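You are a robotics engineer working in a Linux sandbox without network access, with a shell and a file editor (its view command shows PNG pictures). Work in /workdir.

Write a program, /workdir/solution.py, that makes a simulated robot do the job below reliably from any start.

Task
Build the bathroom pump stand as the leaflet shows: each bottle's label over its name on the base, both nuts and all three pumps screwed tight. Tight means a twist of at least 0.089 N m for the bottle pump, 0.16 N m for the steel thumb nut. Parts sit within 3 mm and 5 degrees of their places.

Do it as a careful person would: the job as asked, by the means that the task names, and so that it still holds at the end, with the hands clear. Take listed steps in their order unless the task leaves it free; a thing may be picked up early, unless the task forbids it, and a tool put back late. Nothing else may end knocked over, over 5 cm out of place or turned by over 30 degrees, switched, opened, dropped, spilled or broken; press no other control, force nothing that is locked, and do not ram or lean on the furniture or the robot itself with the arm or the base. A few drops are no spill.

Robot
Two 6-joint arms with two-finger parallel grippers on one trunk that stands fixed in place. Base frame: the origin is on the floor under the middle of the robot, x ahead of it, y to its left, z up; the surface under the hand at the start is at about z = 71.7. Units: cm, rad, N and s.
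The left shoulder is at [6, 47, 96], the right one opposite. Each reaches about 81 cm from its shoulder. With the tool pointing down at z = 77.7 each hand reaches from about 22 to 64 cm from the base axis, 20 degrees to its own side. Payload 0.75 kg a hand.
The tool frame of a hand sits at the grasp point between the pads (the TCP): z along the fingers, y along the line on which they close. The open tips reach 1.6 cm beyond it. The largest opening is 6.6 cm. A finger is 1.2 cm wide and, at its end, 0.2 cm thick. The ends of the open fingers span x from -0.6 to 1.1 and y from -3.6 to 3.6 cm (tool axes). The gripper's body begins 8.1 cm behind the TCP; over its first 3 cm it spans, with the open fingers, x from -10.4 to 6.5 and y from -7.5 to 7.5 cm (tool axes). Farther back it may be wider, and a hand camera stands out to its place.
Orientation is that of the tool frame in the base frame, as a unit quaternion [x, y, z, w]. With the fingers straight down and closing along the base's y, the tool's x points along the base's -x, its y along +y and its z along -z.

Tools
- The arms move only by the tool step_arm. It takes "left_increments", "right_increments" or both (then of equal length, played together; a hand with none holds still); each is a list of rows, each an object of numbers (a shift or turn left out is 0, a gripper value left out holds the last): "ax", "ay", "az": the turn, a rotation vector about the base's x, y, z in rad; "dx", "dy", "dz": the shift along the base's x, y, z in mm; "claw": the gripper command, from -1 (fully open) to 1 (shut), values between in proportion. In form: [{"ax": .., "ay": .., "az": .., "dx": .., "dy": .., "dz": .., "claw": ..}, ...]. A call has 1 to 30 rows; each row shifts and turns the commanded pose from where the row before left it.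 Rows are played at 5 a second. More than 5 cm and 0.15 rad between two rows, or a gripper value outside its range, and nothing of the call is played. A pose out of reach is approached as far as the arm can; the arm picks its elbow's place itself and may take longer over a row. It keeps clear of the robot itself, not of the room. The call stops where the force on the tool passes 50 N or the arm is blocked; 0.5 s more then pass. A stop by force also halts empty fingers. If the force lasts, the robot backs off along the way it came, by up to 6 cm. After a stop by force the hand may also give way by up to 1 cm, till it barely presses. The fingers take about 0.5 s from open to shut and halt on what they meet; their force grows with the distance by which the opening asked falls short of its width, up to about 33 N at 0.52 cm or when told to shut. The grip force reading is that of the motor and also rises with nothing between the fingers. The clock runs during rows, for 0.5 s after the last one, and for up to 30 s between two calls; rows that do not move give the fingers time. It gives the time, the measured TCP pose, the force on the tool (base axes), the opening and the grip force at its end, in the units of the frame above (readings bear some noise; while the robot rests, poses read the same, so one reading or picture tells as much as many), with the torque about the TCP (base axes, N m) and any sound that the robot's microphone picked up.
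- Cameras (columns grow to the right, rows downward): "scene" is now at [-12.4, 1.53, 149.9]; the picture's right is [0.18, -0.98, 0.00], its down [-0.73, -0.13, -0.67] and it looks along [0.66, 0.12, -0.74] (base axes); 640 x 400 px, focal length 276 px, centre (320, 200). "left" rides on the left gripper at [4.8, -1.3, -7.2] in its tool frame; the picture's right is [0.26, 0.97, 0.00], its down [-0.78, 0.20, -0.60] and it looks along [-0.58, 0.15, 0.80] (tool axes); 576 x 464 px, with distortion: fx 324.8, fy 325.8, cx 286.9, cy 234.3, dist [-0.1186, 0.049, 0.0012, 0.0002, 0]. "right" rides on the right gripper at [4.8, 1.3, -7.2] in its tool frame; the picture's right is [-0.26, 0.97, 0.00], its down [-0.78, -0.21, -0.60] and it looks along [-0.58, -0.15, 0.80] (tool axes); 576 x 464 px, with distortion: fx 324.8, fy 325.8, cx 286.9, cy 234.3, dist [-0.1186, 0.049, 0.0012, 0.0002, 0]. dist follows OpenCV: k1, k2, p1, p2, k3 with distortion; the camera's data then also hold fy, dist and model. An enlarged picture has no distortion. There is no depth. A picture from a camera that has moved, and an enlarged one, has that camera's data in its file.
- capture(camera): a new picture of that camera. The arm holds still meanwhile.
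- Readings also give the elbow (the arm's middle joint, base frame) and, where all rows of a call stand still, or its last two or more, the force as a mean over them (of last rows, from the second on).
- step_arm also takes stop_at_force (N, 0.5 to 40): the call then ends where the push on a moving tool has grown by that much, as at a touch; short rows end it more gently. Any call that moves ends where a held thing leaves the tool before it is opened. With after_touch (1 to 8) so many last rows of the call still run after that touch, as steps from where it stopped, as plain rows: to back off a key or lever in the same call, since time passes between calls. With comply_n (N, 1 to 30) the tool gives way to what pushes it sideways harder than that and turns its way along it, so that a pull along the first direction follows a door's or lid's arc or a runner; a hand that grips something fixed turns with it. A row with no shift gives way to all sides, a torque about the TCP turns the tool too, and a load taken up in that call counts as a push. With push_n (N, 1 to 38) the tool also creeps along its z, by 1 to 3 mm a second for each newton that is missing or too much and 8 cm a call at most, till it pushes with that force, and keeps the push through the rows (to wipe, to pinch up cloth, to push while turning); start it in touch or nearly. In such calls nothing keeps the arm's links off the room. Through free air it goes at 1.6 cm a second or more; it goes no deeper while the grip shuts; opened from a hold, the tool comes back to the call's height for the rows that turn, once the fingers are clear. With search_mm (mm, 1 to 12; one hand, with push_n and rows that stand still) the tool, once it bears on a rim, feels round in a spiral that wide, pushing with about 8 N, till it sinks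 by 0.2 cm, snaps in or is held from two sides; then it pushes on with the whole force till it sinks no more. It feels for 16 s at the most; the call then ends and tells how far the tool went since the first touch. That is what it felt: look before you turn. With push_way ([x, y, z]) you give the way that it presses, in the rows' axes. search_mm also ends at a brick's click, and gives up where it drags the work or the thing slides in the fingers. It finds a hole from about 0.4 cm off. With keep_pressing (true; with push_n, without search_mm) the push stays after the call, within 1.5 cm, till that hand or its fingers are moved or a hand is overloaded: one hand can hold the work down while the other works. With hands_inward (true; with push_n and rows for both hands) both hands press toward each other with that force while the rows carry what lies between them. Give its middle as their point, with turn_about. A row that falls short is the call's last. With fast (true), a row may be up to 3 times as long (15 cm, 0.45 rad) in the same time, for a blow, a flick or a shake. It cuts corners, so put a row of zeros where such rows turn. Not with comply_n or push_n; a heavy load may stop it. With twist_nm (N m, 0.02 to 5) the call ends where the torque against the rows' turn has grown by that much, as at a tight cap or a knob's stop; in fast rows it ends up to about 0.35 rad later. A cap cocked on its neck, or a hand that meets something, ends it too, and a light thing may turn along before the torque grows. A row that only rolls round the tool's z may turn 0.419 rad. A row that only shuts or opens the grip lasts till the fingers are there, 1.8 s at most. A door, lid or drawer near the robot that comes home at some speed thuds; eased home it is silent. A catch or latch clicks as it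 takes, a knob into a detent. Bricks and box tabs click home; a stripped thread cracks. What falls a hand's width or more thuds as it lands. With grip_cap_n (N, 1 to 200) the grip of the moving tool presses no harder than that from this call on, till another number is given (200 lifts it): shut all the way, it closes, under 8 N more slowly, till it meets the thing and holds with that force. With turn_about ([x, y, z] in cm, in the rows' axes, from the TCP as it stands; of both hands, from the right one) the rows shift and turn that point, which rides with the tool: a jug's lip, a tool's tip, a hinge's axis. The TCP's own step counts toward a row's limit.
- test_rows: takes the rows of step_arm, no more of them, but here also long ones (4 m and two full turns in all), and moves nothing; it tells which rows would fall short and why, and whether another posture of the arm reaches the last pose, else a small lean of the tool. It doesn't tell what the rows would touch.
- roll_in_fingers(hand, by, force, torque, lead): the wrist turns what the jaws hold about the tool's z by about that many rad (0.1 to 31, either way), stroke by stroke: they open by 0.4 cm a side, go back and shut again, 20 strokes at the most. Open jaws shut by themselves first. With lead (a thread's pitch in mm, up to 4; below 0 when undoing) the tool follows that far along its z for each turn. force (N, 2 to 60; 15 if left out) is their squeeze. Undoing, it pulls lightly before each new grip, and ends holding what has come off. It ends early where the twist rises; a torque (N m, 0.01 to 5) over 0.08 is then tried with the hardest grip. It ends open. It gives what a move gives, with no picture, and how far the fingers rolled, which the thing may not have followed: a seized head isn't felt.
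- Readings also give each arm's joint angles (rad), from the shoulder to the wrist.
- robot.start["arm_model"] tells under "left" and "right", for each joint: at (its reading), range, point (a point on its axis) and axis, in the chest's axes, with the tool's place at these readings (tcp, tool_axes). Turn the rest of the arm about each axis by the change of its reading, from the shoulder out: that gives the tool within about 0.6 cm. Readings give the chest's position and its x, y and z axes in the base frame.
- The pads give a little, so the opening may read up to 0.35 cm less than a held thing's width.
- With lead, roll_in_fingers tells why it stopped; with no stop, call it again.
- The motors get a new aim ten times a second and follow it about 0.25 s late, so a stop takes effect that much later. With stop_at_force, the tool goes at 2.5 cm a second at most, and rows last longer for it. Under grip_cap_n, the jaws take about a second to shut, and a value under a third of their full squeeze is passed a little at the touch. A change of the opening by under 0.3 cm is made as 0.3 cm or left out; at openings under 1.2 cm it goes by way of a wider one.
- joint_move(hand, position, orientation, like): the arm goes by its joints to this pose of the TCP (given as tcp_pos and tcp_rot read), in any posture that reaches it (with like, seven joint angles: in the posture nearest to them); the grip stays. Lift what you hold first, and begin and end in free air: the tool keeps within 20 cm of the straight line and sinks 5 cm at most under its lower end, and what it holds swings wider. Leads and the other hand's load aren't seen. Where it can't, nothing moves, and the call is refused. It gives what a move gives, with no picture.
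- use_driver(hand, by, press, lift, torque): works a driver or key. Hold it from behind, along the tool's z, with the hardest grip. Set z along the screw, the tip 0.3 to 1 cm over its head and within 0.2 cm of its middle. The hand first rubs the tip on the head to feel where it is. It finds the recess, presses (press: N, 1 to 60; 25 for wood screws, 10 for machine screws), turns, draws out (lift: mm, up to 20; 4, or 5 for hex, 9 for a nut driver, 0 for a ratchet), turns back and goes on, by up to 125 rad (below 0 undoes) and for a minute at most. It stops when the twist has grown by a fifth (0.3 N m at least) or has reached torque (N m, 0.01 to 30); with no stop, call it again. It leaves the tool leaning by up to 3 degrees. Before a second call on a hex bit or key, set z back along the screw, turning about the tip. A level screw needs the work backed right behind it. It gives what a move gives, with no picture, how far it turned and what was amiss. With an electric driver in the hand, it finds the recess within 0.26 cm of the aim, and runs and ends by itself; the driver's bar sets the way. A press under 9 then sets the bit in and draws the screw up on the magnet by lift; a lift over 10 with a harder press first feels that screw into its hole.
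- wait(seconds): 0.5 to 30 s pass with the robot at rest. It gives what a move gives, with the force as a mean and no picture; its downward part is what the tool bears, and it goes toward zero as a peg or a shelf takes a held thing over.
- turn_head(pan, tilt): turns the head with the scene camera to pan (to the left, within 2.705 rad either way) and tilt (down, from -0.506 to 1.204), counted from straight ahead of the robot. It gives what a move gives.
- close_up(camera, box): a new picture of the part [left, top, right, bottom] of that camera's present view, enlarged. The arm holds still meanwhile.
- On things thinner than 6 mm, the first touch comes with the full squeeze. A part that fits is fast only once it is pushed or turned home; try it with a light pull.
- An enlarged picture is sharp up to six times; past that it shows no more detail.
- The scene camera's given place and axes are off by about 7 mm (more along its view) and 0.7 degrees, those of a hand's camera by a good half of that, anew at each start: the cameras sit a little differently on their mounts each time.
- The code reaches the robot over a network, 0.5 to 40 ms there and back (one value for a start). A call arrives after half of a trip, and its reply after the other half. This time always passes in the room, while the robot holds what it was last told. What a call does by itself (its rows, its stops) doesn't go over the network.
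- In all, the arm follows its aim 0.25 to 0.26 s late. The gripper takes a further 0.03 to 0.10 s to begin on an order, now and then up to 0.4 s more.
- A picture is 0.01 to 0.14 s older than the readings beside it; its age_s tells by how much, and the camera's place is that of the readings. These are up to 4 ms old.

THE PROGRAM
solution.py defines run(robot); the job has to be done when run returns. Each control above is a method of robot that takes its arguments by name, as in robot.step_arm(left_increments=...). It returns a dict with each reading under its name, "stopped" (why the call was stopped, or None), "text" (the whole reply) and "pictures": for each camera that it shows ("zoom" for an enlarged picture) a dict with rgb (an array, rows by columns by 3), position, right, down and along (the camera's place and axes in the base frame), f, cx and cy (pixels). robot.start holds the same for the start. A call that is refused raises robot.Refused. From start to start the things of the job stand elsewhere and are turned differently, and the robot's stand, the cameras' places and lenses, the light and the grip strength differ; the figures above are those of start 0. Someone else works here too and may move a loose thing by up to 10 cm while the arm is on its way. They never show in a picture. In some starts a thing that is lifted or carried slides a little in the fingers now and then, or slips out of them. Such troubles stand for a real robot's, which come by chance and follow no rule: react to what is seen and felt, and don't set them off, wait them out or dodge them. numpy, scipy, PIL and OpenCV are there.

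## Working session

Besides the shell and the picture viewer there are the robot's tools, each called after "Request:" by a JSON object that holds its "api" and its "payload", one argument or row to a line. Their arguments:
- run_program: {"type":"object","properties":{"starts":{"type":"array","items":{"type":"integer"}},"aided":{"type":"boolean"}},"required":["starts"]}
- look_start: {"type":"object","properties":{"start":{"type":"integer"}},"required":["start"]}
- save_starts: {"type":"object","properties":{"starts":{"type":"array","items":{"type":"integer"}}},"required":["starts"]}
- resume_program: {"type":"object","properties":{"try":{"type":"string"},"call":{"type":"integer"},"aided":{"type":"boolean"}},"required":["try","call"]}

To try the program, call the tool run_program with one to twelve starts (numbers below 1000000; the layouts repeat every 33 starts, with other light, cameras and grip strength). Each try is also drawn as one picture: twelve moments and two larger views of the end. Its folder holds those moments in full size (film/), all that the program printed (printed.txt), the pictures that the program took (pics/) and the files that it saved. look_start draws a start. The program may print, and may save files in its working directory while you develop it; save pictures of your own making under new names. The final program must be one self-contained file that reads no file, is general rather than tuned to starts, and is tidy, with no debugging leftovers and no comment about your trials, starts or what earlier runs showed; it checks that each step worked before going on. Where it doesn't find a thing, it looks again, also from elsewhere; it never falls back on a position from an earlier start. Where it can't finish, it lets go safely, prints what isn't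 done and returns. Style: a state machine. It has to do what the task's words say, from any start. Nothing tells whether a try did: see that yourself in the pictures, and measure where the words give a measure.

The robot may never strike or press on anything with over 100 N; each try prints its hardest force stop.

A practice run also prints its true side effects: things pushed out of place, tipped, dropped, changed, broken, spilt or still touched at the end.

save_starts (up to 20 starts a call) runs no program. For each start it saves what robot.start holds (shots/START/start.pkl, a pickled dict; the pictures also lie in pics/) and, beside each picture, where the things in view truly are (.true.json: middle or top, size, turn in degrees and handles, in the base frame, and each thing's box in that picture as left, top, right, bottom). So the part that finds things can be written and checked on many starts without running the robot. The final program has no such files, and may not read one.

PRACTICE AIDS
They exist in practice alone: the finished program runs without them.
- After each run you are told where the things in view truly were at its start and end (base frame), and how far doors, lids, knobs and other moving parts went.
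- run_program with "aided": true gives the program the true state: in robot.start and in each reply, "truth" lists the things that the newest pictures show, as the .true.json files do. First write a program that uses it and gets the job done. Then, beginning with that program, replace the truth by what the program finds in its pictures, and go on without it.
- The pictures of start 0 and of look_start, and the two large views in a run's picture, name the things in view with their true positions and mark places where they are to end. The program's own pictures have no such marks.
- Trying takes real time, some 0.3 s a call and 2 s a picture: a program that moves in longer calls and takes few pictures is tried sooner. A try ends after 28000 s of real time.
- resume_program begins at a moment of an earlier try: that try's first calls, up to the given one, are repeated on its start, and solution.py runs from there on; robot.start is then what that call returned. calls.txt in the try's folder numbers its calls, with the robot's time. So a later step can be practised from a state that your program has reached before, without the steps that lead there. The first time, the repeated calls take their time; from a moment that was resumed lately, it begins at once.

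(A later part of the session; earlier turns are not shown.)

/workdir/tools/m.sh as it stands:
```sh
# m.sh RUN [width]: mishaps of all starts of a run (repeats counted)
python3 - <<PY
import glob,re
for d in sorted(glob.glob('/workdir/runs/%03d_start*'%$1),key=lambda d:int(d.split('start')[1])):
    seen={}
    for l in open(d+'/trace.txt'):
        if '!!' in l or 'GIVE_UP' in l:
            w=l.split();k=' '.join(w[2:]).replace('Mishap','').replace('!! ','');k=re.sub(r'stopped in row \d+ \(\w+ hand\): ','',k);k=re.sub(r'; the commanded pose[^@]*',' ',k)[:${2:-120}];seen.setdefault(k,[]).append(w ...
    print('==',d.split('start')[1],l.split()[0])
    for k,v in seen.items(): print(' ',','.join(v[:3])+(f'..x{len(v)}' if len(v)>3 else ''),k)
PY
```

Request:
{"api": "run_program", "payload": {
  "starts": [330,333,335,338,339,340,341,342,343,344,347,348],
  "aided": true
}}

```text
start 330: the program ran to its end; ended at 1286 s after 1160 calls; force stops 0; side effects: none; picture: runs/052_start330/film.png
truly, at the start (base frame, cm): pump stand base middle [29.8, 7.2, 78.6], turned -84.0 degrees; square shampoo bottle middle [28.3, 34.5, 78.4], turned -80.0 degrees; square conditioner bottle middle [38.4, 39.9, 78.4], turned 166.0 degrees; square body wash bottle middle [48.0, 53.6, 78.4], turned 44.0 degrees; collar plate middle [45.9, 11.8, 73.5], turned -69.0 degrees; bottle pump middle [57.9, -25.5, 74.0], turned -126.0 degrees; bottle pump middle [55.6, -11.7, 72.9], turned -174.0 degrees; bottle pump middle [34.4, -13.2, 72.9], turned 140.0 degrees; steel thumb nut middle [47.4, -40.6, 72.4], turned 93.0 degrees; steel thumb nut middle [30.1, -32.4, 72.4], turned -94.0 degrees; wooden plate rest middle [45.9, 11.8, 72.5], turned -69.0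 degrees; wooden pump holder middle [50.1, -17.8, 77.1], turned -82.0 degrees; pump stand leaflet middle [68.9, 18.4, 84.9], turned -85.0 degrees
truly, at the end (base frame, cm): pump stand base middle [29.6, 7.3, 78.6], turned -84.0 degrees; square shampoo bottle middle [28.9, 13.5, 79.2], turned -85.0 degrees; square conditioner bottle middle [29.6, 7.3, 79.2], turned -85.0 degrees; square body wash bottle middle [30.3, 1.1, 79.2], turned -85.0 degrees; collar plate middle [29.7, 7.3, 84.0], turned -84.0 degrees; bottle pump middle [29.6, 1.1, 81.9], turned -85.0 degrees; bottle pump middle [28.3, 13.4, 81.9], turned -81.0 degrees; bottle pump middle [28.9, 7.2, 81.9], turned -84.0 degrees; steel thumb nut middle [28.3, 18.7, 84.9], turned -19.0 degrees; steel thumb nut middle [30.9, -4.1, 84.9], turned 150.0 degrees
calls 1160 clock 1285 cpu 174 mishaps 1 PRINT The pump stand is built.

start 333: the program ran to its end; ended at 1220 s after 1130 calls; force stops 0; side effects: none; picture: runs/052_start333/film.png
truly, at the start (base frame, cm): pump stand base middle [33.9, 17.0, 79.4], turned -70.0 degrees; square shampoo bottle middle [71.8, 28.0, 79.1], turned 80.0 degrees; square conditioner bottle middle [55.9, 22.3, 79.1], turned -113.0 degrees; square body wash bottle middle [46.0, 43.7, 79.1], turned 170.0 degrees; collar plate middle [52.1, 3.9, 74.3], turned -97.0 degrees; bottle pump middle [42.5, -13.8, 73.9], turned 137.0 degrees; bottle pump middle [34.5, -27.8, 73.9], turned 85.0 degrees; bottle pump middle [35.7, -17.7, 73.9], turned 145.0 degrees; steel thumb nut middle [33.1, -18.0, 73.1], turned 45.0 degrees; steel thumb nut middle [38.7, -43.3, 73.1], turned 39.0 degrees; wooden pump holder middle [48.0, -27.8, 77.8], turned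 -97.0 degrees; wooden plate rest middle [52.1, 3.9, 73.2], turned -97.0 degrees; pump stand leaflet middle [70.0, -5.3, 85.7], turned -88.0 degrees
truly, at the end (base frame, cm): pump stand base middle [33.8, 17.0, 79.4], turned -70.0 degrees; square shampoo bottle middle [31.6, 22.8, 79.9], turned -71.0 degrees; square conditioner bottle middle [33.8, 17.0, 79.9], turned -71.0 degrees; square body wash bottle middle [36.0, 11.2, 79.9], turned -71.0 degrees; collar plate middle [33.8, 17.1, 84.7], turned 110.0 degrees; bottle pump middle [33.2, 16.8, 82.7], turned -68.0 degrees; bottle pump middle [31.0, 22.6, 82.7], turned -71.0 degrees; bottle pump middle [35.3, 11.0, 82.7], turned -69.0 degrees; steel thumb nut middle [37.8, 6.2, 85.7], turned -48.0 degrees; steel thumb nut middle [29.8, 27.8, 85.7], turned -44.0 degrees
calls 1130 clock 1219 cpu 115 mishaps 0 PRINT The pump stand is built.

start 335: the program ran to its end; ended at 1057 s after 1017 calls; force stops 0; side effects: none; picture: runs/052_start335/film.png
truly, at the start (base frame, cm): pump stand base middle [27.2, -3.7, 79.5], turned -86.0 degrees; square shampoo bottle middle [44.2, 42.6, 79.3], turned 11.0 degrees; square conditioner bottle middle [38.6, 14.4, 79.3], turned 34.0 degrees; square body wash bottle middle [41.0, 22.4, 79.3], turned 8.0 degrees; collar plate middle [52.9, 3.3, 74.4], turned -69.0 degrees; bottle pump middle [37.5, -11.8, 73.9], turned 68.0 degrees; bottle pump middle [32.4, -38.4, 74.1], turned 4.0 degrees; bottle pump middle [33.1, -30.7, 74.1], turned 50.0 degrees; steel thumb nut middle [55.5, -47.1, 73.3], turned 109.0 degrees; steel thumb nut middle [57.6, -13.6, 73.3], turned -55.0 degrees; wooden pump holder middle [49.7, -30.1, 78.0], turned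 -88.0 degrees; wooden plate rest middle [52.9, 3.3, 73.4], turned -69.0 degrees; pump stand leaflet middle [72.3, -7.8, 85.9], turned -87.0 degrees
truly, at the end (base frame, cm): pump stand base middle [27.2, -3.6, 79.5], turned -86.0 degrees; square shampoo bottle middle [26.8, 2.6, 80.1], turned -88.0 degrees; square conditioner bottle middle [27.2, -3.6, 80.1], turned -87.0 degrees; square body wash bottle middle [27.6, -9.8, 80.1], turned -87.0 degrees; collar plate middle [27.2, -3.6, 84.9], turned -86.0 degrees; bottle pump middle [26.5, -3.6, 82.8], turned -87.0 degrees; bottle pump middle [26.1, 2.6, 82.8], turned -86.0 degrees; bottle pump middle [26.9, -9.8, 82.8], turned -87.0 degrees; steel thumb nut middle [28.0, -15.0, 85.8], turned 17.0 degrees; steel thumb nut middle [26.4, 7.9, 85.8], turned -28.0 degrees
calls 1017 clock 1056 cpu 83 mishaps 0 PRINT The pump stand is built.

start 338: the program ran to its end; ended at 1306 s after 1221 calls; force stops 0; side effects: none; picture: runs/052_start338/film.png
truly, at the start (base frame, cm): pump stand base middle [44.1, 18.6, 79.8], turned -105.0 degrees; square shampoo bottle middle [71.8, 33.3, 79.5], turned 91.0 degrees; square conditioner bottle middle [57.6, 56.0, 79.5], turned -135.0 degrees; square body wash bottle middle [58.2, 31.7, 79.5], turned 47.0 degrees; collar plate middle [52.6, -2.6, 74.7], turned -96.0 degrees; bottle pump middle [31.1, -4.0, 74.1], turned 79.0 degrees; bottle pump middle [51.4, -49.4, 74.3], turned -33.0 degrees; bottle pump middle [58.0, -18.1, 74.3], turned -41.0 degrees; steel thumb nut middle [57.1, -13.6, 73.5], turned -94.0 degrees; steel thumb nut middle [26.4, -0.8, 73.5], turned -178.0 degrees; wooden plate rest middle [52.6, -2.6, 73.6], turned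 -96.0 degrees; wooden pump holder middle [48.4, -34.4, 78.2], turned -96.0 degrees; pump stand leaflet middle [72.8, -4.9, 86.1], turned -96.0 degrees
truly, at the end (base frame, cm): pump stand base middle [44.0, 18.6, 79.8], turned -104.0 degrees; square shampoo bottle middle [45.6, 24.6, 80.3], turned -106.0 degrees; square conditioner bottle middle [44.0, 18.6, 80.3], turned -105.0 degrees; square body wash bottle middle [42.5, 12.6, 80.3], turned -105.0 degrees; collar plate middle [44.0, 18.7, 85.1], turned 76.0 degrees; bottle pump middle [41.9, 12.8, 83.1], turned -103.0 degrees; bottle pump middle [44.9, 24.8, 83.1], turned -105.0 degrees; bottle pump middle [43.4, 18.8, 83.1], turned -102.0 degrees; steel thumb nut middle [41.2, 7.5, 86.1], turned -35.0 degrees; steel thumb nut middle [46.9, 29.8, 86.1], turned 70.0 degrees
calls 1221 clock 1306 cpu 170 mishaps 1 PRINT The pump stand is built.

start 339: the program ran to its end; ended at 1288 s after 1175 calls; force stops 0; side effects: none; picture: runs/052_start339/film.png
truly, at the start (base frame, cm): pump stand base middle [38.3, 6.6, 78.2], turned -79.0 degrees; square shampoo bottle middle [57.2, 27.2, 78.0], turned -91.0 degrees; square conditioner bottle middle [36.4, 29.1, 78.0], turned 21.0 degrees; square body wash bottle middle [50.9, 55.5, 78.0], turned 169.0 degrees; collar plate middle [57.9, 4.6, 73.2], turned -92.0 degrees; bottle pump middle [58.2, -32.1, 72.8], turned 28.0 degrees; bottle pump middle [42.6, -19.5, 72.8], turned 39.0 degrees; bottle pump middle [47.4, -28.6, 72.8], turned -86.0 degrees; steel thumb nut middle [27.1, -33.7, 72.0], turned 63.0 degrees; steel thumb nut middle [30.4, -11.4, 72.0], turned 60.0 degrees; wooden pump holder middle [52.2, -28.0,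 76.7], turned -95.0 degrees; wooden plate rest middle [57.9, 4.6, 72.1], turned -92.0 degrees
truly, at the end (base frame, cm): pump stand base middle [38.3, 6.7, 78.2], turned -80.0 degrees; square shampoo bottle middle [37.1, 12.8, 78.8], turned -81.0 degrees; square conditioner bottle middle [38.3, 6.7, 78.8], turned -81.0 degrees; square body wash bottle middle [39.4, 0.6, 78.8], turned -81.0 degrees; collar plate middle [38.4, 6.6, 83.6], turned -80.0 degrees; bottle pump middle [36.5, 12.6, 81.5], turned -78.0 degrees; bottle pump middle [38.7, 0.4, 81.5], turned -81.0 degrees; bottle pump middle [37.6, 6.5, 81.5], turned -79.0 degrees; steel thumb nut middle [36.2, 18.0, 84.6], turned -31.0 degrees; steel thumb nut middle [40.3, -4.7, 84.6], turned -28.0 degrees
calls 1175 clock 1287 cpu 159 mishaps 2 PRINT The pump stand is built.

start 340: the program ran to its end; ended at 1115 s after 1067 calls; force stops 0; side effects: none; picture: runs/052_start340/film.png
truly, at the start (base frame, cm): pump stand base middle [31.8, 14.9, 78.1], turned 77.0 degrees; square shampoo bottle middle [59.9, 5.6, 77.8], turned 73.0 degrees; square conditioner bottle middle [52.2, 43.9, 77.8], turned 12.0 degrees; square body wash bottle middle [56.9, 31.7, 77.8], turned 20.0 degrees; collar plate middle [46.8, 8.0, 73.0], turned -68.0 degrees; bottle pump middle [34.2, -11.9, 72.6], turned -166.0 degrees; bottle pump middle [31.8, -37.1, 72.6], turned 56.0 degrees; steel thumb nut middle [44.3, -20.9, 71.8], turned 4.0 degrees; steel thumb nut middle [36.9, -23.8, 71.8], turned 34.0 degrees; wooden plate rest middle [46.8, 8.0, 71.9], turned -68.0 degrees
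truly, at the end (base frame, cm): pump stand base middle [31.2, 15.1, 78.1], turned 76.0 degrees; square shampoo bottle middle [29.6, 9.1, 78.6], turned 75.0 degrees; square conditioner bottle middle [31.2, 15.1, 78.6], turned 75.0 degrees; square body wash bottle middle [32.7, 21.1, 78.6], turned 75.0 degrees; collar plate middle [31.2, 15.2, 83.4], turned -104.0 degrees; bottle pump middle [30.3, 8.9, 81.4], turned 76.0 degrees; bottle pump middle [33.3, 21.0, 81.4], turned 74.0 degrees; bottle pump middle [31.8, 15.0, 81.4], turned 82.0 degrees; steel thumb nut middle [28.4, 4.0, 84.4], turned -126.0 degrees; steel thumb nut middle [34.0, 26.3, 84.4], turned 101.0 degrees
calls 1067 clock 1115 cpu 112 mishaps 0 PRINT The pump stand is built.

start 341: the program ran to its end; ended at 1387 s after 1276 calls; force stops 0; side effects: none; picture: runs/052_start341/film.png
truly, at the start (base frame, cm): pump stand base middle [32.9, -3.2, 79.9], turned 129.0 degrees; square shampoo bottle middle [24.8, 19.2, 79.7], turned -178.0 degrees; square conditioner bottle middle [36.8, 45.9, 79.7], turned -69.0 degrees; square body wash bottle middle [23.5, 26.2, 79.7], turned 29.0 degrees; collar plate middle [48.6, 4.2, 74.8], turned -65.0 degrees; bottle pump middle [45.3, -38.4, 74.4], turned -127.0 degrees; bottle pump middle [70.2, -34.1, 74.2], turned -43.0 degrees; bottle pump middle [49.5, -12.6, 74.0], turned -81.0 degrees; steel thumb nut middle [45.1, -17.2, 73.7], turned -36.0 degrees; steel thumb nut middle [40.4, -27.3, 73.7], turned -48.0 degrees; wooden plate rest middle [48.6, 4.2, 73.8], turned -65.0 degrees; wooden pump holder middle [60.1, -28.3, 78.4], turned -96.0 degrees; pump stand leaflet middle [67.3, 19.4, 86.2], turned -76.0 degrees
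truly, at the end (base frame, cm): pump stand base middle [32.2, -3.7, 79.9], turned 131.0 degrees; square shampoo bottle middle [36.3, -8.3, 80.5], turned 130.0 degrees; square conditioner bottle middle [32.2, -3.7, 80.5], turned 130.0 degrees; square body wash bottle middle [28.1, 1.0, 80.5], turned 130.0 degrees; collar plate middle [32.3, -3.7, 85.3], turned -49.0 degrees; bottle pump middle [32.7, -3.2, 83.2], turned 132.0 degrees; bottle pump middle [28.7, 1.5, 83.2], turned 132.0 degrees; bottle pump middle [36.8, -7.9, 83.2], turned 131.0 degrees; steel thumb nut middle [39.8, -12.3, 86.2], turned 68.0 degrees; steel thumb nut middle [24.7, 5.0, 86.2], turned 55.0 degrees
calls 1276 clock 1386 cpu 182 mishaps 0 PRINT The pump stand is built.

start 342: the program ran to its end; ended at 1133 s after 1099 calls; force stops 0; side effects: none; picture: runs/052_start342/film.png
truly, at the start (base frame, cm): pump stand base middle [37.4, 5.2, 78.6], turned -96.0 degrees; square shampoo bottle middle [53.1, 40.1, 78.4], turned -52.0 degrees; square conditioner bottle middle [24.5, 24.6, 78.4], turned 110.0 degrees; square body wash bottle middle [38.8, 33.0, 78.4], turned -154.0 degrees; collar plate middle [48.4, 1.5, 73.5], turned -96.0 degrees; bottle pump middle [33.7, -18.2, 73.2], turned 105.0 degrees; bottle pump middle [32.2, -57.3, 72.9], turned 142.0 degrees; bottle pump middle [28.7, -18.2, 73.2], turned -87.0 degrees; steel thumb nut middle [45.5, -28.5, 72.4], turned 162.0 degrees; steel thumb nut middle [36.5, -21.9, 72.4], turned 114.0 degrees; wooden pump holder middle [27.7, -44.3, 82.9], turned 91.0 degrees; wooden plate rest middle [48.4, 1.5, 72.5], turned -96.0 degrees; pump stand leaflet middle [63.2, -23.7, 84.9], turned -99.0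 degrees
truly, at the end (base frame, cm): pump stand base middle [37.3, 5.5, 78.6], turned -96.0 degrees; square shampoo bottle middle [37.9, 11.7, 79.2], turned -97.0 degrees; square conditioner bottle middle [37.3, 5.5, 79.2], turned -97.0 degrees; square body wash bottle middle [36.7, -0.7, 79.2], turned -97.0 degrees; collar plate middle [37.4, 5.4, 84.0], turned -96.0 degrees; bottle pump middle [36.6, 5.6, 81.9], turned -94.0 degrees; bottle pump middle [37.2, 11.7, 81.9], turned -94.0 degrees; bottle pump middle [36.0, -0.6, 81.9], turned -96.0 degrees; steel thumb nut middle [38.4, 17.0, 84.9], turned -63.0 degrees; steel thumb nut middle [36.1, -5.9, 84.9], turned 9.0 degrees; wooden pump holder middle [27.7, -44.3, 82.9], turned 91.0 degrees
calls 1099 clock 1132 cpu 125 mishaps 1 PRINT The pump stand is built.

start 343: the program ran to its end; ended at 1311 s after 1229 calls; force stops 0; side effects: none; picture: runs/052_start343/film.png
truly, at the start (base frame, cm): pump stand base middle [32.4, 4.0, 79.3], turned -92.0 degrees; square shampoo bottle middle [45.7, 33.0, 79.1], turned -156.0 degrees; square conditioner bottle middle [30.7, 37.5, 79.1], turned -158.0 degrees; square body wash bottle middle [32.7, 29.9, 79.1], turned 113.0 degrees; collar plate middle [44.3, 4.0, 74.2], turned -80.0 degrees; bottle pump middle [50.1, -17.5, 74.7], turned 5.0 degrees; bottle pump middle [39.9, -18.3, 73.9], turned -94.0 degrees; bottle pump middle [42.5, -33.0, 74.7], turned 168.0 degrees; steel thumb nut middle [30.8, -14.8, 73.1], turned 55.0 degrees; wooden pump holder middle [45.6, -21.7, 77.8], turned -80.0 degrees; wooden plate rest middle [44.3, 4.0, 73.2], turned -80.0 degrees; pump stand leaflet middle [65.3, 2.0, 85.7], turned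 -74.0 degrees
truly, at the end (base frame, cm): pump stand base middle [32.3, 3.9, 79.3], turned -92.0 degrees; square shampoo bottle middle [32.5, 10.1, 79.9], turned -92.0 degrees; square conditioner bottle middle [32.3, 3.9, 79.9], turned -93.0 degrees; square body wash bottle middle [32.2, -2.3, 79.9], turned -93.0 degrees; collar plate middle [32.3, 3.9, 84.7], turned -92.0 degrees; bottle pump middle [31.6, 3.9, 82.6], turned -94.0 degrees; bottle pump middle [31.5, -2.3, 82.6], turned -93.0 degrees; bottle pump middle [31.8, 10.1, 82.6], turned -91.0 degrees; steel thumb nut middle [32.7, 15.4, 85.6], turned 55.0 degrees; steel thumb nut middle [32.0, -7.6, 85.6], turned -43.0 degrees
calls 1229 clock 1310 cpu 161 mishaps 2 PRINT The pump stand is built.

start 344: the program ran to its end; ended at 1510 s after 1373 calls; force stops 0; side effects: none; picture: runs/052_start344/film.png
truly, at the start (base frame, cm): pump stand base middle [30.0, 10.4, 79.6], turned 95.0 degrees; square shampoo bottle middle [24.4, 29.8, 79.4], turned -6.0 degrees; square conditioner bottle middle [40.9, 48.0, 79.4], turned 86.0 degrees; square body wash bottle middle [42.7, 25.3, 79.4], turned -119.0 degrees; collar plate middle [43.3, 5.2, 74.5], turned -68.0 degrees; bottle pump middle [39.6, -25.2, 73.9], turned -143.0 degrees; bottle pump middle [35.5, -12.3, 74.5], turned -27.0 degrees; bottle pump middle [42.0, -18.0, 75.0], turned -175.0 degrees; steel thumb nut middle [36.7, -18.0, 73.4], turned 152.0 degrees; steel thumb nut middle [35.7, -6.5, 73.4], turned -22.0 degrees; wooden plate rest middle [43.3, 5.2, 73.5], turned -68.0 degrees; wooden pump holder middle [44.5, -23.1, 78.1], turned -97.0 degrees; pump stand leaflet middle [69.4, 7.2, 85.9], turned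 -87.0 degrees
truly, at the end (base frame, cm): pump stand base middle [30.0, 10.3, 79.6], turned 96.0 degrees; square shampoo bottle middle [30.6, 4.1, 80.2], turned 95.0 degrees; square conditioner bottle middle [30.0, 10.3, 80.2], turned 94.0 degrees; square body wash bottle middle [29.4, 16.4, 80.2], turned 94.0 degrees; collar plate middle [30.0, 10.2, 85.0], turned -85.0 degrees; bottle pump middle [31.3, 4.0, 82.9], turned 79.0 degrees; bottle pump middle [30.7, 10.4, 82.9], turned 97.0 degrees; bottle pump middle [30.1, 16.5, 82.9], turned 96.0 degrees; steel thumb nut middle [28.9, 21.7, 85.9], turned -137.0 degrees; steel thumb nut middle [31.1, -1.2, 85.9], turned 67.0 degrees
calls 1373 clock 1509 cpu 165 mishaps 3 PRINT The pump stand is built.

start 347: the program ran to its end; ended at 1313 s after 1251 calls; force stops 0; side effects: none; picture: runs/052_start347/film.png
truly, at the start (base frame, cm): pump stand base middle [41.1, 8.7, 78.1], turned -79.0 degrees; square shampoo bottle middle [48.8, 28.4, 77.9], turned 119.0 degrees; square conditioner bottle middle [34.2, 33.6, 77.9], turned 29.0 degrees; square body wash bottle middle [48.3, 41.5, 77.9], turned 167.0 degrees; collar plate middle [54.4, 11.2, 73.0], turned -79.0 degrees; bottle pump middle [38.7, -12.7, 72.7], turned 1.0 degrees; bottle pump middle [58.4, -26.3, 73.5], turned -98.0 degrees; bottle pump middle [47.8, 3.7, 72.7], turned 163.0 degrees; steel thumb nut middle [27.9, 5.4, 71.9], turned -24.0 degrees; steel thumb nut middle [70.2, -29.8, 71.9], turned -113.0 degrees; wooden pump holder middle [51.5, -24.7, 76.6], turned -74.0 degrees; pump stand leaflet middle [69.2, 18.0, 84.5], turned -80.0 degrees; wooden plate rest middle [54.4, 11.2, 72.0], turned -79.0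 degrees
truly, at the end (base frame, cm): pump stand base middle [40.8, 8.8, 78.1], turned -81.0 degrees; square shampoo bottle middle [39.8, 14.9, 78.7], turned -82.0 degrees; square conditioner bottle middle [40.8, 8.8, 78.7], turned -82.0 degrees; square body wash bottle middle [41.8, 2.6, 78.7], turned -82.0 degrees; collar plate middle [40.8, 8.7, 83.5], turned 99.0 degrees; bottle pump middle [40.1, 8.8, 81.4], turned -94.0 degrees; bottle pump middle [41.1, 2.5, 81.4], turned -81.0 degrees; bottle pump middle [39.1, 14.8, 81.4], turned -81.0 degrees; steel thumb nut middle [38.9, 20.1, 84.4], turned -126.0 degrees; steel thumb nut middle [42.6, -2.6, 84.4], turned 146.0 degrees
calls 1251 clock 1313 cpu 162 mishaps 0 PRINT The pump stand is built.

start 348: the program ran to its end; ended at 1257 s after 1131 calls; force stops 0; side effects: none; picture: runs/052_start348/film.png
truly, at the start (base frame, cm): pump stand base middle [36.6, -9.4, 78.2], turned -101.0 degrees; square shampoo bottle middle [25.9, 15.5, 78.0], turned -89.0 degrees; square conditioner bottle middle [53.0, 43.3, 78.0], turned 126.0 degrees; square body wash bottle middle [51.9, 26.5, 78.0], turned 104.0 degrees; collar plate middle [49.8, 7.2, 73.1], turned -96.0 degrees; bottle pump middle [62.3, -18.5, 73.6], turned -40.0 degrees; bottle pump middle [48.0, -41.2, 72.8], turned -151.0 degrees; bottle pump middle [69.4, -21.0, 72.4], turned 33.0 degrees; steel thumb nut middle [37.2, -37.5, 72.0], turned -149.0 degrees; wooden pump holder middle [60.4, -28.6, 76.7], turned -74.0 degrees; wooden plate rest middle [49.8, 7.2, 72.1], turned -96.0 degrees; pump stand leaflet middle [71.6, 8.0, 84.6], turned -74.0 degrees
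truly, at the end (base frame, cm): pump stand base middle [36.1, -9.5, 78.2], turned -101.0 degrees; square shampoo bottle middle [37.3, -3.4, 78.8], turned -103.0 degrees; square conditioner bottle middle [36.1, -9.5, 78.8], turned -103.0 degrees; square body wash bottle middle [34.9, -15.6, 78.8], turned -103.0 degrees; collar plate middle [36.1, -9.4, 83.6], turned -101.0 degrees; bottle pump middle [36.7, -3.2, 81.5], turned -115.0 degrees; bottle pump middle [34.2, -15.5, 81.5], turned -103.0 degrees; bottle pump middle [35.4, -9.4, 81.5], turned -101.0 degrees; steel thumb nut middle [38.4, 1.8, 84.5], turned -168.0 degrees; steel thumb nut middle [33.9, -20.8, 84.5], turned 105.0 degrees
calls 1131 clock 1256 cpu 170 mishaps 0 PRINT The pump stand is built.
```

```bash
cd /workdir && ls runs | tail -15 && wc -l src/*.py && python3 tools/tq.py 52 | awk '{if ($NF<20 || $5!="T") print}' ; sh tools/m.sh 52
```

```text
051_start256
051_start258
051_start291
052_start330
052_start333
052_start335
052_start338
052_start339
052_start340
052_start341
052_start342
052_start343
052_start344
052_start347
052_start348
   276 src/a_geometry.py
   174 src/b_parts.py
   180 src/c_view.py
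   122 src/d_search.py
   363 src/e_arm.py
   255 src/f_world.py
   449 src/g_plan.py
   664 src/h_eyes.py
   567 src/i_job.py
  3050 total
333 1111 pump0 12.8 T grip18.8 i0.14 base0 slip12 | 5 -6 -0 17 14 13 20 17 13
339 383 nut1 38.2 F grip32.7 i0.11 base0 slipnan | 1 -2 1 13 19 18 12 13 24
== 330 1160
  841 TURN pump2 ('the held thing left the tool @ play<follow<twist<_screw<turn
== 333 1130
== 335 1017
== 338 1221
  80 EXAMINE pump2 ("the pump isn't where it was thought") @ examine
== 339 1175
  883 GRIP pump0 ('the fingers have met something') @ reach<grip
  1044 SEAT pump2 ("the pump doesn't go in") @ seat
== 340 1067
== 341 1276
== 342 1099
  775 GRASP pump1 ("the pump isn't where it was") @ grasp
== 343 1229
  442 GRASP nut1 ("the nut isn't where it was") @ grasp
  780 GRASP pump2 ('the held thing left the tool @ play<follow<pass_through<grasp
== 344 1373
  460,477 SET_DOWN pump1 ("the pump doesn't reach the table") @ set_down
  805 SEAT pump1 ('the hand is held back') @ take_stock<seat
== 347 1251
== 348 1131
```

```bash
cd /workdir && cat tools/tq.py && python3 tools/tq.py 52 | head -80; cat tools/build.py
```

```text
# tq.py RUN [starts]: last torques before each stop, with true turn of part and base
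import sys,glob,re,pickle,numpy as np
w180=lambda a:(a+180)%360-180
for d in sorted(glob.glob('/workdir/runs/%03d_start*'%int(sys.argv[1])),key=lambda d:int(d.split('start')[1])):
    if sys.argv[2:] and d.split('start')[1] not in sys.argv[2:]: continue
    T=[];w='';L={x[0]:x for x in pickle.load(open(d+'/log.pkl','rb'))[1] if not isinstance(x[3],str)}
    def tr(n,step,key,near):
        while n in L:
            r=L[n][3];c=[t for t in r.get('truth',[]) if t['name'].startswith(key)] if r['pictures'] else []
            if c:
                t=min(c,key=lambda t:np.linalg.norm(np.array(t['centre'][:2])-near))
                if key.startswith('pump') or np.linalg.norm(np.array(t['centre'][:2])-near)<3.5: return t['yaw']
            n+=step
        return np.nan
    for l in open(d+'/trace.txt'):
        p=l.split()
        if len(p)<4: continue
        if p[2]=='TURN': w=p[3];T=[];n0=int(p[0])
        if p[2]=='set_opening': side=p[3];g=p[7]
        if p[2]=='twist': T.append(float(p[5]))
        if p[2]=='screw' and p[4]=='True':
            i=float(p[10]);n=int(p[0]);near=np.array(L[n][3][side+'_tcp_pos'][:2]);key='steel' if w[0]=='n' else 'bottle pump'
            hand=abs(np.degrees(L[n][3][side+'_joint angles'][6]-L[n0+1][3][side+'_joint angles'][6]))
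            slip=w180(hand+tr(n,1,key,near)-tr(n0,-1,key,near)) if w[0]=='p' else np.nan
            print(d.split('start')[1],p[0],w,p[6],p[8][0],g,f"i{i:.2f} base{w180(tr(n,1,'pump stand b',near)-tr(n0,-1,'pump stand b',near)):.0f} slip{slip:.0f} |",' '.join(f'{100*(t-i):.0f}' for t in T[-9:]))
330 402 nut0 38.1 T grip33.6 i0.12 base0 slipnan | -3 -3 6 6 -0 1 18 30 37
330 567 nut1 38.2 T grip33.4 i0.10 base0 slipnan | -3 -5 -3 1 0 4 23 32 39
330 717 pump0 12.6 T grip19.8 i0.10 base0 slip3 | -6 3 -4 -0 -2 7 11 10 38
330 873 pump2 11.9 T grip19.2 i0.10 base0 slip3 | -3 -2 -3 -2 5 11 10 12 42
330 890 pump2 12.1 T grip19.2 i0.10 base0 slip11 | 27
330 1120 pump1 12.7 T grip19.6 i0.09 base0 slip7 | -3 -2 -1 -5 8 -0 -2 7 40
333 426 nut0 38.1 T grip29.9 i0.12 base0 slipnan | -0 2 -3 -0 2 -0 10 8 32
333 617 nut1 38.4 T grip29.8 i0.14 base0 slipnan | 2 0 -3 10 6 17 12 21 35
333 769 pump1 12.6 T grip18.1 i0.14 base0 slip2 | -3 -1 -6 -0 11 4 14 19 25
333 918 pump2 12.6 T grip17.6 i0.12 base0 slip1 | -1 1 -1 -4 -4 11 1 12 34
333 1111 pump0 12.8 T grip18.8 i0.14 base0 slip12 | 5 -6 -0 17 14 13 20 17 13
335 372 nut1 37.9 T grip33.5 i0.14 base0 slipnan | 2 -6 1 -3 -5 -4 16 24 32
335 548 nut0 37.8 T grip33.2 i0.11 base0 slipnan | -4 -4 -5 -5 -8 0 14 25 34
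335 671 pump1 12.7 T grip19.5 i0.11 base0 slip1 | -3 0 -3 -8 0 7 7 8 66
335 795 pump0 12.8 T grip18.9 i0.12 base0 slip11 | -4 -4 -4 -4 6 6 52
335 973 pump2 12.7 T grip19.8 i0.09 base0 slip2 | -2 -2 4 -1 -5 -4 1 13 54
338 462 nut0 38.0 T grip32.8 i0.10 base0 slipnan | 1 1 1 2 2 5 22 28 36
338 627 nut1 38.1 T grip33.1 i0.11 base0 slipnan | 3 -3 0 -2 1 5 21 28 35
338 811 pump0 13.0 T grip19.3 i0.11 base0 slip14 | 22 21
338 1009 pump1 12.6 T grip19.6 i0.10 base0 slip2 | 1 7 7 7 15 14 15 18 20
338 1202 pump2 12.7 T grip19.6 i0.11 base0 slip5 | 26
339 383 nut1 38.2 F grip32.7 i0.11 base0 slipnan | 1 -2 1 13 19 18 12 13 24
339 407 nut1 38.7 T grip32.9 i0.11 base0 slipnan | 31 15 13 11 22 36
339 573 nut0 38.0 T grip33.4 i0.12 base0 slipnan | -9 -4 -5 -10 9 16 20 29 30
339 773 pump1 12.6 T grip18.7 i0.13 base0 slip2 | -2 -4 -3 -2 -2 7 10 15 42
339 918 pump0 12.7 T grip17.8 i0.13 base0 slip4 | 1 3 1 -1 4 14 12 22 32
339 1156 pump2 12.6 T grip19.2 i0.14 base0 slip2 | -7 -0 -1 10 11 14 15 14 25
340 379 nut0 37.8 T grip32.9 i0.13 base0 slipnan | 1 -2 4 4 1 14 22 25 33
340 560 nut1 38.2 T grip32.8 i0.11 base0 slipnan | 1 0 -5 4 17 13 15 2 33
340 694 pump1 12.6 T grip19.3 i0.12 base0 slip2 | 0 4 1 9 11 17 15 19 28
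340 864 pump0 12.6 T grip19.8 i0.10 base0 slip1 | 1 -0 -2 -1 -1 -1 2 19 20
340 1048 pump2 12.7 T grip18.9 i0.12 base0 slip5 | 3 5 4 4 6 17 13 12 25
341 429 nut0 38.2 T grip33.0 i0.08 base0 slipnan | 3 4 4 -4 -2 -2 20 29 34
341 620 nut1 40.4 T grip32.9 i0.10 base0 slipnan | 15 17 26 42
341 797 pump0 12.7 T grip20.1 i0.08 base0 slip4 | 4 -6 3 4 1 -3 2 8 40
341 1025 pump1 12.7 T grip18.9 i0.10 base0 slip6 | -4 2 36
341 1232 pump2 12.8 T grip19.5 i0.10 base0 slip9 | -3 -0 -3 -2 -1 -4 -1 6 35
342 380 nut0 37.9 T grip32.7 i0.11 base0 slipnan | 5 4 -0 2 2 5 17 25 38
342 555 nut1 37.9 T grip32.7 i0.12 base0 slipnan | -2 -1 1 -1 2 15 16 23 34
342 733 pump0 12.6 T grip19.1 i0.12 base0 slip3 | -3 2 4 10 10 15 8 16 45
342 898 pump1 12.7 T grip18.8 i0.12 base0 slip5 | 1 -2 2 3 9 8 15 23 39
342 1080 pump2 12.6 T grip18.7 i0.13 base0 slip2 | -3 -2 6 3 -1 5 10 10 38
343 421 nut0 37.9 T grip31.0 i0.12 base-1 slipnan | -0 5 2 4 3 5 24 28 33
343 601 nut1 37.9 T grip31.0 i0.14 base0 slipnan | -1 -3 -2 -1 -2 -3 5 31 29
343 755 pump0 12.7 T grip18.7 i0.14 base0 slip4 | 1 -1 -1 1 2 10 11 11 37
343 1015 pump2 12.7 T grip17.9 i0.12 base0 slip4 | 3 4 6 6 9 7 14 17 37
343 1206 pump1 12.6 T grip18.6 i0.13 base0 slip4 | 1 -2 -2 11 11 9 13 11 27
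344 430 nut0 37.9 T grip33.1 i0.12 base0 slipnan | -1 4 -3 4 2 2 5 21 33
344 708 nut1 38.1 T grip33.1 i0.07 base0 slipnan | -2 -4 1 -0 -4 -0 8 27 38
344 947 pump1 12.9 T grip19.7 i0.07 base0 slip1 | 4 3 3 4 7 10 9 11 74
344 1179 pump0 12.7 T grip20.0 i0.09 base0 slip6 | 0 -3 0 -4 -4 -4 1 4 68
344 1354 pump2 12.7 T grip19.7 i0.09 base0 slip4 | -2 0 3 -4 -8 0 6 4 60
347 425 nut0 38.0 T grip33.0 i0.10 base0 slipnan | 1 4 -0 2 8 14 24 26 28
347 592 nut1 38.2 T grip32.9 i0.13 base0 slipnan | 1 1 -2 1 5 8 20 26 35
347 768 pump0 12.9 T grip19.8 i0.12 base0 slip1 | -2 -1 -1 -1 -3 -3 1 7 28
347 925 pump1 12.7 T grip19.2 i0.11 base0 slip6 | 5 -1 1 -2 -2 -3 3 4 61
347 1198 pump2 12.8 T grip19.5 i0.13 base0 slip7 | 3 -1 -3 -2 -1 0 10 7 54
348 402 nut0 37.9 T grip32.8 i0.10 base1 slipnan | -4 -0 1 -3 -3 -1 15 25 33
348 638 nut1 38.1 T grip32.9 i0.10 base0 slipnan | 0 -1 2 3 0 -1 4 22 34
348 791 pump1 12.7 T grip19.6 i0.10 base0 slip5 | -1 -2 -3 1 5 5 39
348 913 pump0 12.8 T grip19.5 i0.11 base0 slip9 | -7 -2 -1 -1 10 8 6 37
348 1090 pump2 12.9 T grip19.9 i0.11 base0 slip3 | 2 3 -2 -1 2 7 9 12 38
# usage: build.py [extra files...] [name=pickle ...] [-upto X]
import sys,glob,base64,zlib
src=sorted(glob.glob('/workdir/src/*.py'));args=sys.argv[1:]
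if '-upto' in args:
    i=args.index('-upto');src=[f for f in src if f.split('/')[-1][0]<=args[i+1]];del args[i:i+2]
out=''.join(open(f).read() for f in src)
for a in args:
    if '=' in a:
        n,f=a.split('=');out+=f'\n{n}={base64.b64encode(zlib.compress(open(f,"rb").read()))!r}\n'
    else: out+=open(a).read()
open('/workdir/solution.py','w').write(out);compile(out,'solution.py','exec');print(len(out.splitlines()),'lines')
```

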